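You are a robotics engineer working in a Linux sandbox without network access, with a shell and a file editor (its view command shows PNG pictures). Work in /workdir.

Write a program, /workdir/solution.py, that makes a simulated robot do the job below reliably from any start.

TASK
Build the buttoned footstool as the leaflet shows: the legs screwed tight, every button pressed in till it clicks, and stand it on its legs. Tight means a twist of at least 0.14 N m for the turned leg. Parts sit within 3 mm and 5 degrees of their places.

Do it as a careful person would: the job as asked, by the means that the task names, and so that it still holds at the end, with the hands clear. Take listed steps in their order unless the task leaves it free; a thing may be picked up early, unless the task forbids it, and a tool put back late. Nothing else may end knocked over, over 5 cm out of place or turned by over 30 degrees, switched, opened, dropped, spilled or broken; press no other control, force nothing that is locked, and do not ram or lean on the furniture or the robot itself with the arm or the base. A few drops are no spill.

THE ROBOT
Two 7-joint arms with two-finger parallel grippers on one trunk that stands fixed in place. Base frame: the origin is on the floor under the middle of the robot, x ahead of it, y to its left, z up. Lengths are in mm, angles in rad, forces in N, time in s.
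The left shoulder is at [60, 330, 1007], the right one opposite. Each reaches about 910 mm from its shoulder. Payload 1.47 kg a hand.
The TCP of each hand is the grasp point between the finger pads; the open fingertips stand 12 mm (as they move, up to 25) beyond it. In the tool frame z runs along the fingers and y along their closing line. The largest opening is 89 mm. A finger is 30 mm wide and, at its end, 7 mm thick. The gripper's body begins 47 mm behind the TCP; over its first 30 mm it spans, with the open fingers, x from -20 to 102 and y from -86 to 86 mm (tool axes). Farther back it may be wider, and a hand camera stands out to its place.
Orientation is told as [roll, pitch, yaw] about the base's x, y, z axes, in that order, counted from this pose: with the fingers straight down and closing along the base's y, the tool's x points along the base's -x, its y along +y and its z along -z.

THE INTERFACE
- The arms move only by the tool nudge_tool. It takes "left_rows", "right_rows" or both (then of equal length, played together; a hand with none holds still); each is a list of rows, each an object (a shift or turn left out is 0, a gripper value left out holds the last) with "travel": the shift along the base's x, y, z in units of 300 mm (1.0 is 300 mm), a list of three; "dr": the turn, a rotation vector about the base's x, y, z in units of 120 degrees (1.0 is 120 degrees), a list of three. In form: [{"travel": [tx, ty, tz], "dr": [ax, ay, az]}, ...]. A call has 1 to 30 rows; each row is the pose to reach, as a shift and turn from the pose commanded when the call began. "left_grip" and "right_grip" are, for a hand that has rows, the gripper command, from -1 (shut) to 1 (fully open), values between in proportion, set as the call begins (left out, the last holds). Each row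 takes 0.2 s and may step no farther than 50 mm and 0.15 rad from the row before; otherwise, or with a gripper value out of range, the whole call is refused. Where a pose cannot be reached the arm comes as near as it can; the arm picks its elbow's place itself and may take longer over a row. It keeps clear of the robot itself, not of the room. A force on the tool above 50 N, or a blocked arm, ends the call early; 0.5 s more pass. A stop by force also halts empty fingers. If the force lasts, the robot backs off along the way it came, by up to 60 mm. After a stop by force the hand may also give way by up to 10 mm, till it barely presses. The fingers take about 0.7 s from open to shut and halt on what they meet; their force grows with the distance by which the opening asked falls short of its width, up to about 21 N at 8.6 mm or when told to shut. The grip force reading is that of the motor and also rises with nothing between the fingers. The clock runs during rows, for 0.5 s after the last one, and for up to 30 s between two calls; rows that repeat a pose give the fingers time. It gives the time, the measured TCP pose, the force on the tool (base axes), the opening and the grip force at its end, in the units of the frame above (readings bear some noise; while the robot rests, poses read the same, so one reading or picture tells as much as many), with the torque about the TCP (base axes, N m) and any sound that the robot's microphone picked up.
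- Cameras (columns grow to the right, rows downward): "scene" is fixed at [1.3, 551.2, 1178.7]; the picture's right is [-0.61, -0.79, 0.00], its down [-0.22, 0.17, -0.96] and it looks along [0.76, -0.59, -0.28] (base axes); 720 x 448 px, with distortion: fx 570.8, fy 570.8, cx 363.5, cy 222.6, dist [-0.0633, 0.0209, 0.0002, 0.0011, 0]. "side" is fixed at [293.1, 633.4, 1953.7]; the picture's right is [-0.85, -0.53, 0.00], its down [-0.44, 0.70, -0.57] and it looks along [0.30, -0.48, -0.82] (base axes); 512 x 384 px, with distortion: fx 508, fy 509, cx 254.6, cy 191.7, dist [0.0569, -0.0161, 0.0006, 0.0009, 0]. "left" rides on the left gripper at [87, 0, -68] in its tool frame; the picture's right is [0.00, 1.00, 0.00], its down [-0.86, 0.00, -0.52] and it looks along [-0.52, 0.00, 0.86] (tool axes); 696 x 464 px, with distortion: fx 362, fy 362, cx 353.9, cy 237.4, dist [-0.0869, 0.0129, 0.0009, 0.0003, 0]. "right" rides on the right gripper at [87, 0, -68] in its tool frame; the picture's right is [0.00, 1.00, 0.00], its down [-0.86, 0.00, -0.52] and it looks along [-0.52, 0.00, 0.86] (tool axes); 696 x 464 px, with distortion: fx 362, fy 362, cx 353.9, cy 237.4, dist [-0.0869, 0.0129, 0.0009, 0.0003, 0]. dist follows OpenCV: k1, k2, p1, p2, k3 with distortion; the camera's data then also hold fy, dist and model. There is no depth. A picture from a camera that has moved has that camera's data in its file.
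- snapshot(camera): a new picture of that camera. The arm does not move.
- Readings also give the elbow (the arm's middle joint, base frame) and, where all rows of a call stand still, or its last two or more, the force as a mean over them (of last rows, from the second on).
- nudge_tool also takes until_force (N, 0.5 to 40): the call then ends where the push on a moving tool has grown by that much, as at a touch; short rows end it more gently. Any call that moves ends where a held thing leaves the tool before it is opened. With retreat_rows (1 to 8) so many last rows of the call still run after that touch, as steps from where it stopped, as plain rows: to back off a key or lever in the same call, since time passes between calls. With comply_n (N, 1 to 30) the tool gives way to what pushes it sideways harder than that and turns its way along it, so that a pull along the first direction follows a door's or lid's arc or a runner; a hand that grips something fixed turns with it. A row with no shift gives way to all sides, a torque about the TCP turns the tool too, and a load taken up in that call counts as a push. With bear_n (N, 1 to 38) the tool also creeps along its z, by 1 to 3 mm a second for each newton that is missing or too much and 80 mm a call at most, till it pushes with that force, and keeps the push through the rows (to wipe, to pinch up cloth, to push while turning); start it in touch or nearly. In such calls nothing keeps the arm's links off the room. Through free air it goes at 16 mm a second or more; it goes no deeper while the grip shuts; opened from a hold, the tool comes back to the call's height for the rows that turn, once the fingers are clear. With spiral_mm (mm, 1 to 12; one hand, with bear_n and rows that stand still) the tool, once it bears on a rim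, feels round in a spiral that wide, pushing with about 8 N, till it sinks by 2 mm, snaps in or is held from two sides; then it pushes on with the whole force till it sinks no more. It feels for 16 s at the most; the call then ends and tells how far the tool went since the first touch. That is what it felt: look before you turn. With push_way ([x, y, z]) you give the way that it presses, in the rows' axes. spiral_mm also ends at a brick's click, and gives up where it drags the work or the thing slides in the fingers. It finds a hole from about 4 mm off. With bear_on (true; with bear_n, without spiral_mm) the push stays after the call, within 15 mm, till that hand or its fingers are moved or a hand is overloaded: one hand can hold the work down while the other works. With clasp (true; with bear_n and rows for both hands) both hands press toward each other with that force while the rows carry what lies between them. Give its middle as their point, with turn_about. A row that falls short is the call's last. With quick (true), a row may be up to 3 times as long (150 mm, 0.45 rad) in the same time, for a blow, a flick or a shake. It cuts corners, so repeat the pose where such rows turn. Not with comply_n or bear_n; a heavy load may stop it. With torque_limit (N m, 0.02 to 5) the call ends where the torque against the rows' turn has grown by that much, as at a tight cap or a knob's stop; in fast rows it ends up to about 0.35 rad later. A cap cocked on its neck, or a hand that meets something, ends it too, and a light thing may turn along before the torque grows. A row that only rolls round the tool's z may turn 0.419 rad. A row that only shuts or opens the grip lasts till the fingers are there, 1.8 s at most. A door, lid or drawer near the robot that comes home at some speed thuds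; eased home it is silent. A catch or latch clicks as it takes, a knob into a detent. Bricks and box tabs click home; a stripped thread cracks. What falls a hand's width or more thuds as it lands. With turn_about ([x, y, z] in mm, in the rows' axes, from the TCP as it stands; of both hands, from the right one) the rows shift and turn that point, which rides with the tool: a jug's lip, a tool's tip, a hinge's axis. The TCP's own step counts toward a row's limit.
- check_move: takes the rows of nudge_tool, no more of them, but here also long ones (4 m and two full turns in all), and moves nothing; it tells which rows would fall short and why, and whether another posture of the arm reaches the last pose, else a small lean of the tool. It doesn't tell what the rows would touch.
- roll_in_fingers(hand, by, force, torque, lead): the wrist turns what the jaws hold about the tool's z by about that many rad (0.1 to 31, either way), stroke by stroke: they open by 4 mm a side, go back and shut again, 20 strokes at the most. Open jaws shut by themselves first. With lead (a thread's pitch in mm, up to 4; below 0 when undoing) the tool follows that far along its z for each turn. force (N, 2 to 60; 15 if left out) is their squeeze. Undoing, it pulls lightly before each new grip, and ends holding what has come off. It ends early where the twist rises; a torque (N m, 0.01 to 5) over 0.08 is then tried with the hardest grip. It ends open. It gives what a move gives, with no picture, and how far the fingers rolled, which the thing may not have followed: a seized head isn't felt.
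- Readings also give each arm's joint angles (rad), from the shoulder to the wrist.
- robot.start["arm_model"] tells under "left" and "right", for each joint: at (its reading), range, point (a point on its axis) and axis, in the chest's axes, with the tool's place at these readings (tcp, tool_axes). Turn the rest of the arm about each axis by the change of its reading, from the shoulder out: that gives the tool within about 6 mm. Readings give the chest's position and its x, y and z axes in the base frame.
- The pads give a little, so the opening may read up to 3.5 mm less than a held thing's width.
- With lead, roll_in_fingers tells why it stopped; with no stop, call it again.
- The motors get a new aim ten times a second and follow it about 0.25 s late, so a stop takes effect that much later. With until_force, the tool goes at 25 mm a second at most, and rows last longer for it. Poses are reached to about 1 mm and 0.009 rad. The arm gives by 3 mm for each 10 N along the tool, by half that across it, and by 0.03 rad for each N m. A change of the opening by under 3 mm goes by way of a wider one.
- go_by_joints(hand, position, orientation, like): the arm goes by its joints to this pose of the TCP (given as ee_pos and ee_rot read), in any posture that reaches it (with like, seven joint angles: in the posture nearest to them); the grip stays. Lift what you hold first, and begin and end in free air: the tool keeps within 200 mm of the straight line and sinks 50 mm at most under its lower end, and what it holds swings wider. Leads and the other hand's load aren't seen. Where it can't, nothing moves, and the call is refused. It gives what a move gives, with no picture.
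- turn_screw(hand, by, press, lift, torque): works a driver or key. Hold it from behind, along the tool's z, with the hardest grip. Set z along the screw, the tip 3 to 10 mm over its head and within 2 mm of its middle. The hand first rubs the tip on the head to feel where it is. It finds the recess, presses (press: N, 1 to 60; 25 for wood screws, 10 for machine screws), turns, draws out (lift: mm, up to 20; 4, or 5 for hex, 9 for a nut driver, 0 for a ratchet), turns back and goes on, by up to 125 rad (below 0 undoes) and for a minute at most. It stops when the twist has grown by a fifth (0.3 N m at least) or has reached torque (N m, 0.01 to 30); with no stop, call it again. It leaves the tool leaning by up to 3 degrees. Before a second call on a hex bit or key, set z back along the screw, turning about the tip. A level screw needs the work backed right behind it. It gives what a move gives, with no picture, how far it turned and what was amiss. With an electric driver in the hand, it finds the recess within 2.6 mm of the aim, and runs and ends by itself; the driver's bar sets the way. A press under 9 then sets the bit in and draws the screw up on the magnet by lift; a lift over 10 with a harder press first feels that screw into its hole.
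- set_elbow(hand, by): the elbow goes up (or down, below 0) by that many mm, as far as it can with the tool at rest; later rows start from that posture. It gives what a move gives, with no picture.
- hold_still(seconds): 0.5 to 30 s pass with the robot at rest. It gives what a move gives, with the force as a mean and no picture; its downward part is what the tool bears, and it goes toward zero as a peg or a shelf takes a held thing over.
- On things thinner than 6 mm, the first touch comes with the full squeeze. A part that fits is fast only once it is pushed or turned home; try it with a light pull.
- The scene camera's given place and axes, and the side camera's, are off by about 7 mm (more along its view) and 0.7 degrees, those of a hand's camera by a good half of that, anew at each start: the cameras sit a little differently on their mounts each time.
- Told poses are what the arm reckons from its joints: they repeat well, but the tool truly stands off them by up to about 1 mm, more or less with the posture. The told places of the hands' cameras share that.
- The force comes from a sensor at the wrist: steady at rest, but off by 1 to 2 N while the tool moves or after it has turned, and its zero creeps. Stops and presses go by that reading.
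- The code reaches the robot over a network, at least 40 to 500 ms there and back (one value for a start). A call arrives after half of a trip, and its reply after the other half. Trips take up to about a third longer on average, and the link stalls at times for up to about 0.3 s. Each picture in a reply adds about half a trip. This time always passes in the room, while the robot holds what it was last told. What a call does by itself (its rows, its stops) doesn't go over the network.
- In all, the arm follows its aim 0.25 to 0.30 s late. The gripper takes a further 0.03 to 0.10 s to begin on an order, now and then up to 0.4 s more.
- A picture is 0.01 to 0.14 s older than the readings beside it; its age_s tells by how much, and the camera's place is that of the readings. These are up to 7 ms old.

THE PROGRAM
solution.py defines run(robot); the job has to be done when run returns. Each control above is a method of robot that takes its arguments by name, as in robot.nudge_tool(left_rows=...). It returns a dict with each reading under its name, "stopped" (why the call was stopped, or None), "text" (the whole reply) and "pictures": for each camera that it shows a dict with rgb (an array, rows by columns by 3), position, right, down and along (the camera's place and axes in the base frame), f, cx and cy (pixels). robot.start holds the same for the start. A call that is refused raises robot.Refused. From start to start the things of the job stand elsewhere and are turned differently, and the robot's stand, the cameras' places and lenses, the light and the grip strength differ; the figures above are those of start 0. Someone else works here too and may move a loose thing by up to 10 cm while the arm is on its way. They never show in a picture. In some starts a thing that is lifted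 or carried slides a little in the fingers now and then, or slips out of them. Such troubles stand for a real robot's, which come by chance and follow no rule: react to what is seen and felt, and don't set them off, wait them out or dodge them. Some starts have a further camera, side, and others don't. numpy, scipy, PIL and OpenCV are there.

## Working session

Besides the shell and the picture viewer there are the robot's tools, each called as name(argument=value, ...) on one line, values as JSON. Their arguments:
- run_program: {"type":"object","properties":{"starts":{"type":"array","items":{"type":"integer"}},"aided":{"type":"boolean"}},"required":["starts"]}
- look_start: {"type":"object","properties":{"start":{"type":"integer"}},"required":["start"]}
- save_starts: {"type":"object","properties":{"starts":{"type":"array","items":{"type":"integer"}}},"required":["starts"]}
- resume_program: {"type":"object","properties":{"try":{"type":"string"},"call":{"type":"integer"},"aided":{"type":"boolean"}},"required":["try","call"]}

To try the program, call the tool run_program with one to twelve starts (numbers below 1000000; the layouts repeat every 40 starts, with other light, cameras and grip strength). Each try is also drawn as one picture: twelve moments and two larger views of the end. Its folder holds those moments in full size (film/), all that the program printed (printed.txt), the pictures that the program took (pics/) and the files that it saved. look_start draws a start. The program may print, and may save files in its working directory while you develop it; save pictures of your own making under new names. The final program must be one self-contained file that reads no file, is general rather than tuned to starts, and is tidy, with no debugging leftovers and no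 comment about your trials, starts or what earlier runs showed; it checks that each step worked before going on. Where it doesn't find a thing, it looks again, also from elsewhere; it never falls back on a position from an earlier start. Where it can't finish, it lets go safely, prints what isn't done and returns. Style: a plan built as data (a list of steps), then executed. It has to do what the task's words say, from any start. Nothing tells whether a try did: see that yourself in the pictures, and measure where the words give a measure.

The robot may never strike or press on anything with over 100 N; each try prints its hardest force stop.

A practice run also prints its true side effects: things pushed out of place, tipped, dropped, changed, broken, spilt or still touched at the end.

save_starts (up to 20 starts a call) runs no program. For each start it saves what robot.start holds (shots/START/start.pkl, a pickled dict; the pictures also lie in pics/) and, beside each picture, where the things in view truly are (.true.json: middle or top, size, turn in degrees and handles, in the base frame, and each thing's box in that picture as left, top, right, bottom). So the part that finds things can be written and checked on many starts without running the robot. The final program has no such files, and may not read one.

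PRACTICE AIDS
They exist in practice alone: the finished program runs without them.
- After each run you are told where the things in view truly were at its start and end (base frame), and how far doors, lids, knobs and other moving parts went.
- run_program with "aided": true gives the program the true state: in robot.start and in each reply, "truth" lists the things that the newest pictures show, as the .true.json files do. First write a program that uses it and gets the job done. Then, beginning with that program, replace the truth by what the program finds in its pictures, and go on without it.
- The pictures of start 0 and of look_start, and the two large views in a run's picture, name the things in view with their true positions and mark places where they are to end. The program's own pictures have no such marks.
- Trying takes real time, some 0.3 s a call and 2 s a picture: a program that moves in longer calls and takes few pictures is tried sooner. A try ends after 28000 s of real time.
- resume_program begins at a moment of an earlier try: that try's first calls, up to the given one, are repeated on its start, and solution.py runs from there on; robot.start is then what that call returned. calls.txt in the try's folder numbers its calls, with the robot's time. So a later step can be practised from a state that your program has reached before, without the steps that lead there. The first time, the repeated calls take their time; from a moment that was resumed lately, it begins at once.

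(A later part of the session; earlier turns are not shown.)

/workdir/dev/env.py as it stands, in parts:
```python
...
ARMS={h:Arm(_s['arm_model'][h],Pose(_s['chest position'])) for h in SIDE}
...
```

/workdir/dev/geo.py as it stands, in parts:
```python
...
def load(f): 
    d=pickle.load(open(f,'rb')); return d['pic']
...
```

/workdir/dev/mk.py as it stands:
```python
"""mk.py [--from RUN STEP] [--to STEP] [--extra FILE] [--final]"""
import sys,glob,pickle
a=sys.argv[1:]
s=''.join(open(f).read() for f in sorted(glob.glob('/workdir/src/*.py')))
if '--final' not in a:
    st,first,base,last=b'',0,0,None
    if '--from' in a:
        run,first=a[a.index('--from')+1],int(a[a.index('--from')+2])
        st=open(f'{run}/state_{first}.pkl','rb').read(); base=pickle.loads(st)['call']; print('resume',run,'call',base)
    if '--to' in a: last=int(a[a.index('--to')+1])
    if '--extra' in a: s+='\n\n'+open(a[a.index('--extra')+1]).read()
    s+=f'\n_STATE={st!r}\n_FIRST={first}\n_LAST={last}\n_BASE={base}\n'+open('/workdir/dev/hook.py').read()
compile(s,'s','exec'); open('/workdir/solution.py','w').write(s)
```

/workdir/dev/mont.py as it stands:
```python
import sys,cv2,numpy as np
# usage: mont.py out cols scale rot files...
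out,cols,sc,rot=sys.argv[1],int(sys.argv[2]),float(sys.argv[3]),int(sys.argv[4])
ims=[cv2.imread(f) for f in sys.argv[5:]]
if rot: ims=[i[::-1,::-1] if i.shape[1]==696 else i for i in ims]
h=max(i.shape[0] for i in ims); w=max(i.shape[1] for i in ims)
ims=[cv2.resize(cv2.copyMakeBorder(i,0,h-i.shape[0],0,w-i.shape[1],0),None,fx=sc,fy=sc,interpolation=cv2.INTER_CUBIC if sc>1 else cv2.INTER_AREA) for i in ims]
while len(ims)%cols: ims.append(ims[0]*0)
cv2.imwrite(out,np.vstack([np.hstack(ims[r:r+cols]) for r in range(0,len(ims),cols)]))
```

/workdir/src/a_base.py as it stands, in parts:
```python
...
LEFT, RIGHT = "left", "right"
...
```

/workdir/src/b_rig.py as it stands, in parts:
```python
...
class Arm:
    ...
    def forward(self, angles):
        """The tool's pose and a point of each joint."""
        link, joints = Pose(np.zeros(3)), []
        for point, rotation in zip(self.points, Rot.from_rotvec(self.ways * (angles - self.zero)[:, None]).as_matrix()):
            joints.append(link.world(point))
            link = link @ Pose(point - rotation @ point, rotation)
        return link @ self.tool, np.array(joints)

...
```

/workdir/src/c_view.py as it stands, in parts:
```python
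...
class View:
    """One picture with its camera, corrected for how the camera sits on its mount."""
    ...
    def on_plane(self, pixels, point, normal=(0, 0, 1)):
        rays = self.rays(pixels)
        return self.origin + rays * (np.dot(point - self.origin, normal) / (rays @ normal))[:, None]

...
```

```bash
cd /workdir; for s in 0 15; do echo == $s; grep -E '#|rolled' runs/009_start$s/log.txt | grep -v "# frame" | cut -c1-110; done; python3 dev/mk.py --from runs/009_start15 11
```

```text
== 0
   # === STEP 0 find the parts call 0 t 0.0 cpu 0
   # === STEP 1 set the first leg in call 23 t 37.3 cpu 6
   # in hand [-0.31  1.09  0.26] [0.01 0.01 1.  ] 0.93
   # peck [0. 0. 0.] [ 0.28 -0.05 -8.97]
   # === STEP 2 screw the first leg tight call 36 t 59.7 cpu 6
   # standing [-101.66   61.93    4.56] [-0.01 -0.    1.  ] 0.94
      ! fingers rolled: 2.81 | strokes: 4 | stopped: the twist at the wrist rose to the torque asked for
   # seated [-101.66   62.09   -0.3 ] 0.98
   # === STEP 3 slide the frame a quarter round call 61 t 134.6 cpu 6
   # === STEP 4 set the second leg in call 75 t 161.6 cpu 6
   # in hand [-0.58  1.66 -0.06] [0.01 0.   1.  ] 0.91
   # peck [0. 0. 0.] [-0.12  0.07 -8.64]
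   # === STEP 5 screw the second leg tight call 89 t 182.5 cpu 6
   # standing [101.82  61.86   4.63] [-0.01 -0.    1.  ] 0.9
      ! fingers rolled: 2.81 | strokes: 3 | stopped: the twist at the wrist rose to the torque asked for
   # seated [101.95  61.87  -0.15] 0.93
   # === STEP 6 slide the frame a quarter round again call 114 t 249.1 cpu 7
   # === STEP 7 set the third leg in call 128 t 280.1 cpu 7
   # in hand [-0.65  1.17 -0.1 ] [ 0.01 -0.    1.  ] 0.92
   # peck [0. 0. 0.] [-0.12 -0.55 -1.35]
   # peck [1.2 0.  0. ] [ 2.1   0.69 -0.63]
   # peck [0.6  1.04 0.  ] [-0.02  1.45 -0.35]
   # peck [-0.6   1.04  0.  ] [-0.62  0.65 -0.35]
   # peck [-1.2  0.   0. ] [-1.07  0.41 -0.55]
   # peck [-0.6  -1.04  0.  ] [-0.92 -1.71 -0.64]
   # peck [ 0.6  -1.04  0.  ] [ 0.48 -0.85 -9.25]
   # === STEP 8 screw the third leg tight call 160 t 324.3 cpu 7
   # standing [-101.8   -61.79    4.9 ] [-0.01 -0.    1.  ] 0.93
      ! fingers rolled: 2.653 | strokes: 3 | stopped: the twist at the wrist rose to the torque asked for
   # seated [-101.67  -61.91    0.77] 0.93
   # === STEP 9 set the fourth leg in call 186 t 393.1 cpu 7
   # in hand [-0.86  0.86 -0.26] [0. 0. 1.] 0.9
   # peck [0. 0. 0.] [ 0.4   0.26 -9.43]
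   # === STEP 10 screw the fourth leg tight call 200 t 414.8 cpu 7
   # standing [101.65 -61.95   4.72] [-0. -0.  1.] 0.93
      ! fingers rolled: 3.054 | strokes: 3 | stopped: the twist at the wrist rose to the torque asked for
   # seated [101.94 -61.88   0.15] 0.99
== 15
   # === STEP 0 find the parts call 0 t 0.0 cpu 0
   # === STEP 1 set the first leg in call 23 t 42.8 cpu 5
   # in hand [ 0.34 -0.3  -0.18] [0. 0. 1.] 1.0
   # peck [0. 0. 0.] [-0.05 -0.16 -9.54]
   # === STEP 2 screw the first leg tight call 36 t 67.0 cpu 6
   # standing [101.69 -61.96   4.86] [-0.01 -0.    1.  ] 0.95
      ! fingers rolled: 2.653 | strokes: 3 | stopped: the twist at the wrist rose to the torque asked for
   # seated [101.54 -62.13   0.99] 0.93
   # === STEP 3 slide the frame a quarter round call 61 t 140.7 cpu 6
   # === STEP 4 set the second leg in call 75 t 170.2 cpu 6
   # in hand [ 0.47 -0.16 -0.01] [-0. -0.  1.] 0.91
   # peck [0. 0. 0.] [-0.14  0.61 -8.99]
   # === STEP 5 screw the second leg tight call 89 t 192.3 cpu 6
   # standing [-101.82  -61.98    4.82] [-0.  0.  1.] 0.91
      ! fingers rolled: 2.793 | strokes: 3 | stopped: the twist at the wrist rose to the torque asked for
   # seated [-102.07  -61.72    0.59] 0.96
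   # === STEP 6 slide the frame a quarter round again call 114 t 268.9 cpu 6
   # === STEP 7 set the third leg in call 128 t 300.8 cpu 7
   # in hand [ 0.88 -0.49  0.07] [-0. -0.  1.] 0.94
   # peck [0. 0. 0.] [ 0.02  0.27 -9.8 ]
   # === STEP 8 screw the third leg tight call 142 t 326.2 cpu 7
   # standing [101.82  61.8    4.96] [-0. -0.  1.] 0.98
      ! fingers rolled: 2.653 | strokes: 3 | stopped: the twist at the wrist rose to the torque asked for
   # seated [101.78  61.83   1.08] 0.99
   # === STEP 9 set the fourth leg in call 168 t 406.7 cpu 7
   # in hand [ 0.18 -0.32 -0.46] [-0. -0.  1.] 0.94
   # peck [0. 0. 0.] [ 0.06  0.12 -9.65]
   # === STEP 10 screw the fourth leg tight call 182 t 431.9 cpu 7
   # standing [-101.82   61.88    4.9 ] [-0.  0.  1.] 0.86
      ! fingers rolled: 2.653 | strokes: 3 | stopped: the twist at the wrist rose to the torque asked for
   # seated [-101.72   62.01    0.11] 0.96
resume runs/009_start15 call 207
```

resume_program(try="runs/009_start15", call=207, aided=true)

```text
start 15: the program crashed; ended at 559 s after 25 calls; force stops 0; side effects: fs frame is still touched; picture: runs/010_start15/film.png
truly, at the start (base frame, mm): footstool frame middle [746.0, -34.0, 789.0], turned -93.0 degrees; stool pad middle [770.0, 225.0, 799.0], turned -3.0 degrees; turned leg middle [651.0, -314.0, 824.0], turned -93.0 degrees; turned leg middle [655.0, -239.0, 824.0], turned -93.0 degrees; turned leg middle [736.0, -319.0, 824.0], turned -93.0 degrees; turned leg middle [740.0, -244.0, 824.0], turned -93.0 degrees; covered button middle [594.0, 142.0, 794.0], turned -93.0 degrees; covered button middle [591.0, 86.0, 794.0], turned -93.0 degrees; covered button middle [588.0, 30.0, 794.0], turned -93.0 degrees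; covered button middle [585.0, -26.0, 794.0], turned -93.0 degrees; covered button middle [582.0, -82.0, 794.0], turned -93.0 degrees; covered button middle [579.0, -138.0, 794.0], turned -93.0 degrees; covered button middle [576.0, -194.0, 794.0], turned -93.0 degrees; grey job board middle [726.0, -33.0, 779.0], turned -93.0 degrees
truly, at the end (base frame, mm): footstool frame middle [711.0, -60.0, 890.0], turned 85.0 degrees; stool pad middle [770.0, 225.0, 799.0], turned -3.0 degrees; turned leg middle [760.0, -167.0, 828.0], turned -114.0 degrees; turned leg middle [636.0, -156.0, 837.0], turned 160.0 degrees; turned leg middle [777.0, 37.0, 827.0], turned -129.0 degrees; turned leg middle [653.0, 47.0, 837.0], turned 75.0 degrees; covered button middle [594.0, 142.0, 794.0], turned -93.0 degrees; covered button middle [591.0, 86.0, 794.0], turned -93.0 degrees; covered button middle [588.0, 30.0, 794.0], turned -93.0 degrees; covered button middle [585.0, -26.0, 794.0], turned -93.0 degrees; covered button middle [582.0, -82.0, 794.0], turned -93.0 degrees; covered button middle [579.0, -138.0, 794.0], turned -93.0 degrees; covered button middle [576.0, -194.0, 794.0], turned -93.0 degrees; grey job board middle [726.0, -33.0, 779.0], turned -93.0 degrees; leaflet middle [1071.0, 67.0, 893.0], turned -102.0 degrees
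Traceback (most recent call last):
  File "solution.py", line 896, in run
    step(job, *arguments)
    ~~~~^^^^^^^^^^^^^^^^^
  File "solution.py", line 959, in go
    try: r = step(job, *a)
             ~~~~^^^^^^^^^
  File "solution.py", line 868, in stand_up
    self.tumble(grips, 90, self.room[2] - 225 - self.board.local(self.frame.at)[1])
    ~~~~~~~~~~~^^^^^^^^^^^^^^^^^^^^^^^^^^^^^^^^^^^^^^^^^^^^^^^^^^^^^^^^^^^^^^^^^^^^
  File "solution.py", line 832, in tumble
    self.rig.follow({hand: [pose @ grip for pose in path] for hand, grip in grips.items()})
    ~~~~~~~~~~~~~~~^^^^^^^^^^^^^^^^^^^^^^^^^^^^^^^^^^^^^^^^^^^^^^^^^^^^^^^^^^^^^^^^^^^^^^^^
  File "solution.py", line 210, in follow
    raise Trouble(reply["stopped"] or "a pose was out of reach")
<run_path>.Trouble: stopped in row 30 (right hand): the arm was blocked (forearm on something outside); the commanded pose is now the measured one
```

```bash
cd /workdir; cut -c1-200 runs/010_start15/log.txt
```

```text
   # === STEP 11 lay the stool on its side call 207 t 502.6 cpu 1
208 go_by R t 505.6 [766.5, -154.7, 998.7] F [-0.2, -0.2, 1.5] T [-0.14, 0.06, 0.0] w 50.0 g 0.2 q [0.1, 0.6, -0.0, 1.3, 1.0, 1.0, 1.6] ey -316
209 go_by L t 509.0 [788.5, 143.2, 998.1] F [1.8, 0.1, 0.2] T [0.05, 0.1, -0.13] w 50.0 g 0.1 q [0.1, 0.8, -0.0, 1.0, 0.9, 1.2, 1.6] ey 317
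210 nudge L t 510.5 [789.1, 139.4, 924.7] F [1.2, -0.5, -0.2] T [0.08, 0.03, -0.04] w 55.2 g 0.1 q [0.1, 0.9, -0.0, 1.1, 1.0, 1.1, 1.5] ey 315
210 nudge R t 510.5 [768.2, -150.8, 924.9] F [0.1, -0.2, 0.5] T [-0.06, 0.04, 0.03] w 55.2 g 0.1 q [0.1, 0.7, 0.0, 1.4, 1.0, 0.9, 1.4] ey -315
211 nudge L t 512.2 [800.8, 99.8, 889.2] F [1.3, -0.6, 0.4] T [0.13, 0.05, -0.04] w 55.2 g 0.0 q [0.1, 1.0, 0.0, 1.0, 1.0, 1.0, 1.5] ey 298
211 nudge R t 512.2 [786.1, -112.6, 890.1] F [0.3, -0.7, 1.1] T [-0.05, 0.07, 0.07] w 55.2 g 0.1 q [0.1, 0.8, 0.0, 1.3, 1.0, 0.8, 1.5] ey -299
212 nudge L t 514.1 [800.9, 99.9, 889.0] F [1.2, -0.2, 0.3] T [0.11, 0.03, -0.03] w 26.8 g 20.7 q [0.1, 1.0, 0.0, 1.0, 1.0, 1.0, 1.5] ey 298
212 nudge R t 514.1 [785.8, -112.7, 889.6] F [0.9, -1.3, 1.1] T [-0.09, 0.07, 0.03] w 26.0 g 21.3 q [0.1, 0.8, 0.0, 1.3, 1.0, 0.8, 1.5] ey -299
213 nudge L t 521.0 [629.7, 111.8, 930.4] F [0.8, 0.1, -1.9] T [0.0, -0.08, -0.04] w 26.8 g 20.6 q [-0.2, 0.6, 0.3, 2.2, 2.2, 1.5, -1.1] ey 357
213 nudge R t 521.0 [614.4, -100.5, 931.3] F [1.2, 0.6, 0.6] T [-0.2, 0.15, 0.19] w 26.0 g 21.8 q [-0.0, 0.5, 0.2, 2.3, 2.5, 1.5, -1.2] ey -327
   # === STEP 12 stand the stool on its legs call 213 t 521.0 cpu 1
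214 nudge L t 523.0 [629.0, 111.8, 929.7] F [0.6, -0.1, 0.0] T [0.04, -0.1, -0.03] w 54.4 g 0.0 q [-0.2, 0.6, 0.3, 2.2, 2.2, 1.5, -1.1] ey 356
215 nudge L t 524.5 [593.4, 156.9, 914.5] F [0.7, 0.1, 0.1] T [0.06, -0.09, -0.06] w 54.4 g 0.1 q [-0.3, 0.6, 0.2, 2.3, 2.1, 1.6, -1.2] ey 373
216 snap left
      TRUE footstool frame (722.0, -2.0, 869.0) 86.0 91 [769.0, 969.0]
      TRUE turned leg (657.0, -100.0, 808.0) -94.0 91 [784.0, 831.0]
      TRUE turned leg (658.0, -100.0, 932.0) 84.0 90 [909.0, 954.0]
      TRUE turned leg (670.0, 103.0, 808.0) -93.0 91 [782.0, 833.0]
      TRUE turned leg (671.0, 103.0, 932.0) 86.0 91 [910.0, 953.0]
   # frame [703.21  -5.6  869.56] moved [ 1.79 -5.22  0.  ] [-0.   -0.   -0.12]
217 nudge L t 526.5 [593.7, 157.5, 1004.1] F [0.5, -0.3, 0.2] T [0.05, -0.08, 0.0] w 61.6 g 0.0 q [-0.3, 0.3, 0.3, 2.4, 2.2, 1.5, -1.0] ey 354
218 go_by L t 530.4 [736.9, 179.2, 1008.2] F [1.4, -0.6, 0.4] T [0.13, 0.06, -0.07] w 61.6 g 0.0 q [-0.0, 0.9, -0.1, 0.7, 0.8, 1.6, 1.4] ey 337
219 nudge L t 532.1 [736.2, 172.1, 911.4] F [1.4, -0.4, -0.1] T [0.07, 0.06, -0.07] w 61.6 g 0.0 q [0.0, 0.9, -0.1, 1.0, 0.8, 1.4, 1.3] ey 328
220 snap left
      TRUE footstool frame (722.0, -2.0, 869.0) 86.0 90 [769.0, 969.0]
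      TRUE turned leg (657.0, -100.0, 807.0) -94.0 90 [784.0, 831.0]
      TRUE turned leg (658.0, -100.0, 931.0) 85.0 90 [909.0, 954.0]
      TRUE turned leg (670.0, 103.0, 807.0) -93.0 90 [782.0, 833.0]
      TRUE turned leg (671.0, 103.0, 931.0) 86.0 90 [910.0, 953.0]
221 nudge L t 534.3 [733.0, 129.0, 869.4] F [1.4, -0.5, -0.1] T [0.07, 0.07, -0.07] w 61.6 g 0.1 q [0.1, 1.0, -0.0, 1.0, 0.9, 1.3, 1.2] ey 309
222 nudge L t 536.2 [733.0, 129.0, 869.9] F [-0.7, -1.2, 0.6] T [0.13, 0.06, -0.12] w 40.0 g 21.1 q [0.1, 1.0, -0.0, 1.0, 0.9, 1.3, 1.2] ey 310
223 nudge R t 537.9 [614.5, -100.8, 930.5] F [1.1, 0.0, 1.4] T [-0.16, 0.09, 0.1] w 54.8 g 0.0 q [-0.0, 0.5, 0.2, 2.3, 2.5, 1.5, -1.2] ey -327
224 nudge R t 539.5 [572.6, -141.2, 914.7] F [1.3, 0.1, 1.6] T [-0.17, 0.1, 0.1] w 54.8 g 0.1 q [-0.1, 0.5, 0.1, 2.5, 2.4, 1.6, -1.3] ey -341
225 snap right
      TRUE footstool frame (723.0, -3.0, 869.0) 86.0 90 [769.0, 969.0]
      TRUE turned leg (658.0, -100.0, 807.0) -94.0 90 [784.0, 830.0]
      TRUE turned leg (674.0, 103.0, 807.0) -94.0 90 [782.0, 832.0]
      TRUE turned leg (674.0, 103.0, 931.0) 86.0 90 [910.0, 952.0]
226 nudge R t 541.6 [572.7, -141.1, 1004.1] F [1.0, 0.0, 1.3] T [-0.16, 0.1, 0.08] w 61.6 g 0.0 q [-0.1, 0.2, 0.2, 2.5, 2.5, 1.5, -1.1] ey -331
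227 go_by R t 545.5 [709.7, -193.0, 1008.8] F [-0.4, -0.3, 0.5] T [-0.02, -0.03, -0.02] w 61.6 g 0.0 q [-0.0, 0.6, -0.0, 1.2, 0.8, 1.4, 1.4] ey -337
228 nudge R t 547.0 [710.2, -186.2, 912.4] F [-0.1, -0.2, 0.7] T [-0.06, 0.0, 0.01] w 61.6 g 0.1 q [-0.0, 0.7, 0.0, 1.4, 0.9, 1.2, 1.2] ey -334
229 snap right
      TRUE turned leg (658.0, -100.0, 931.0) 86.0 90 [909.0, 953.0]
230 nudge R t 549.3 [712.7, -143.3, 869.8] F [-0.3, -0.3, 0.1] T [0.02, -0.01, 0.0] w 61.6 g 0.0 q [0.0, 0.8, 0.0, 1.4, 0.9, 1.1, 1.2] ey -319
231 nudge R t 551.2 [712.6, -143.4, 870.0] F [-0.4, -0.5, 1.0] T [-0.17, 0.09, 0.03] w 40.0 g 21.3 q [0.0, 0.8, 0.0, 1.4, 0.9, 1.1, 1.2] ey -319
232 nudge L t 558.7 [721.1, 72.2, 889.3] F [1.4, 1.9, -3.3] T [0.32, 0.02, -0.05] w 40.0 g 20.9 q [-0.1, 0.7, 0.4, 1.8, 2.3, 0.9, -1.2] ey 338
232 nudge R t 558.7 [697.5, -199.6, 890.1] F [0.8, -1.5, -2.2] T [-0.23, 0.08, 0.07] w 40.0 g 21.3 q [-0.2, 0.6, 0.2, 2.1, 2.3, 1.0, -1.2] ey -363
      ! the right forearm leant on something, up to 49 N | hardest press of base, trunk or arm so far: 49 N | stops so far: 1 | stopped in row 30 (right hand): the arm was blocked (forearm on somethin
   # TROUBLE Trouble('stopped in row 30 (right hand): the arm was blocked (forearm on something outside); the commanded pose is now the measured one') ['go', 'stand_up', 'tumble', 'follow']
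```

View /workdir/runs/010_start15/film.png

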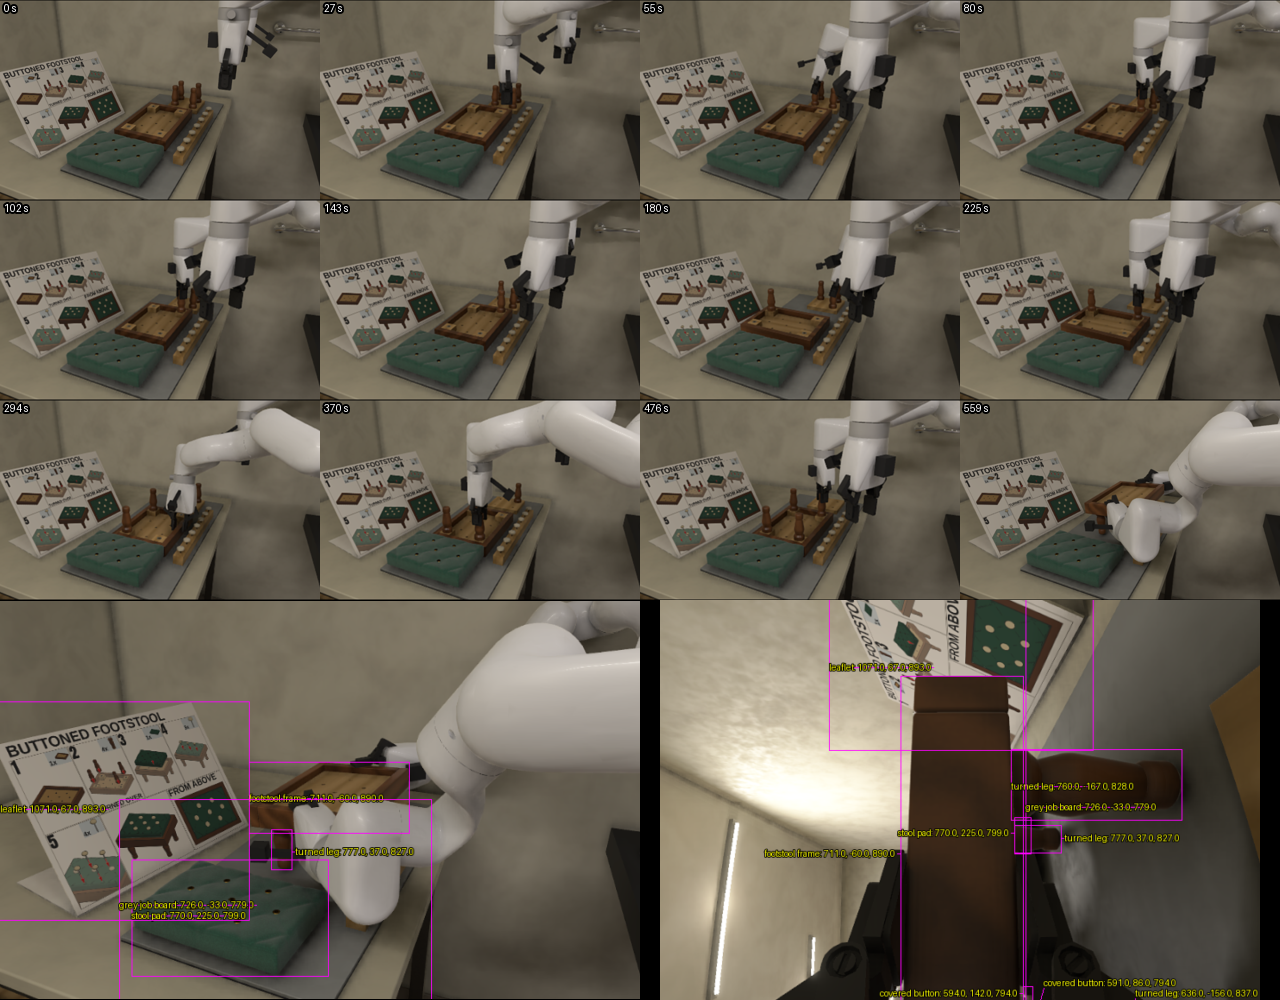

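```bash
cd /workdir && ls runs/010_start15/film runs/010_start15/pics | head -40; python3 dev/mont.py my/m1.png 3 0.75 0 runs/009_start15/pics/000_scene.png runs/009_start15/pics/000_right.png runs/009_start0/pics/000_side.png $(ls runs/010_start15/pics/*.png | tail -4) runs/009_start0/pics/000_scene.png runs/009_start0/pics/000_right.png
```

```text
runs/010_start15/film:
00_0s.png
01_27s.png
02_55s.png
03_80s.png
04_102s.png
05_143s.png
06_180s.png
07_225s.png
08_294s.png
09_370s.png
10_476s.png
11_559s.png

runs/010_start15/pics:
249_right.json
249_right.png
258_left.json
258_left.png
263_left.json
263_left.png
268_right.json
268_right.png
272_right.json
272_right.png
```

View /workdir/my/m1.png

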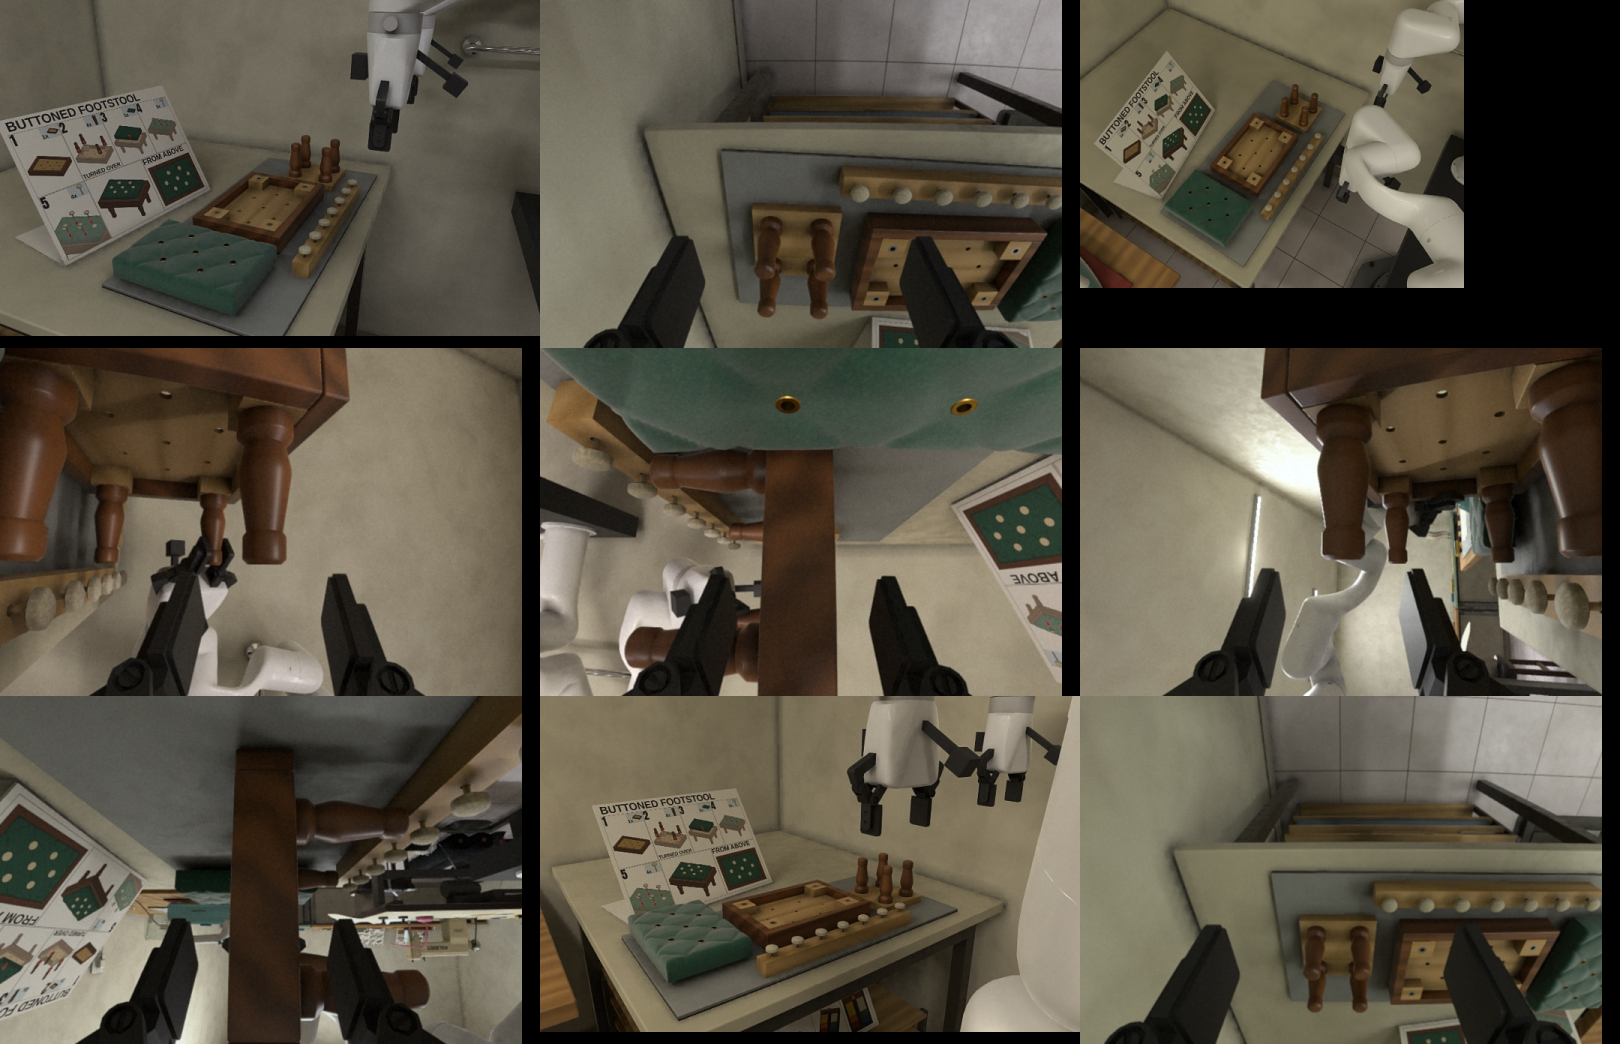

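```bash
cd /workdir && cat > dev/t9.py <<'EOF'
exec(open('dev/env.py').read())
def sv(s,c): return View(pickle.load(open(f'shots/{s}/start.pkl','rb'))['pictures'][c])
for s,px in ((15,[(646-540,128),(715-540,345),(735-540,0),(742-540,80)]),(0,[(1174-1080,845-696),(1245-1080,1040-696),(1268-1080,700-696),(1277-1080,785-696)])):
    v=sv(s,'right'); px=np.array(px)/0.75
    print(s,v.on_plane(px[:2],760*Z),v.on_plane(px[2:],80*Z))
v=sv(15,'scene')
for y in (-460,-480,-500,-520): print(v.on_plane(np.array([(470,45),(538,57)])/0.75,y*Y,Y).round().tolist())
q=np.array([-0.2, 0.6, 0.2, 2.1, 2.3, 1.0, -1.2]); print(ARMS[RIGHT].forward(q)[1].round(),ARMS[RIGHT].forward(q)[0].at)
EOF
python3 dev/t9.py; python3 dev/mont.py my/m1.png 4 0.55 0 $(for s in 1 2 3 4 5 6 7 8 9 10 11 12 13 14 16 17; do echo shots/$s/pics/*scene.png; done)
```

```text
15 [[ 507.17 -478.99  760.  ]
 [1063.47 -486.76  760.  ]] [[ 322.9  -493.71   80.  ]
 [ 579.05 -496.23   80.  ]]
0 [[ 500.86 -482.68  760.  ]
 [1093.64 -488.91  760.  ]] [[ 276.28 -473.71   80.  ]
 [ 565.57 -474.04   80.  ]]
[[334.0, -460.0, 1128.0], [171.0, -460.0, 1106.0]]
[[333.0, -480.0, 1126.0], [167.0, -480.0, 1104.0]]
[[332.0, -500.0, 1124.0], [163.0, -500.0, 1102.0]]
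[[331.0, -520.0, 1122.0], [160.0, -520.0, 1100.0]]
[[  60. -330. 1007.]
 [  60. -330. 1007.]
 [ 222. -363. 1249.]
 [ 266. -361. 1220.]
 [ 486. -338.  947.]
 [ 486. -338.  947.]
 [ 562. -300.  858.]] [ 676.22 -206.34  832.43]
```

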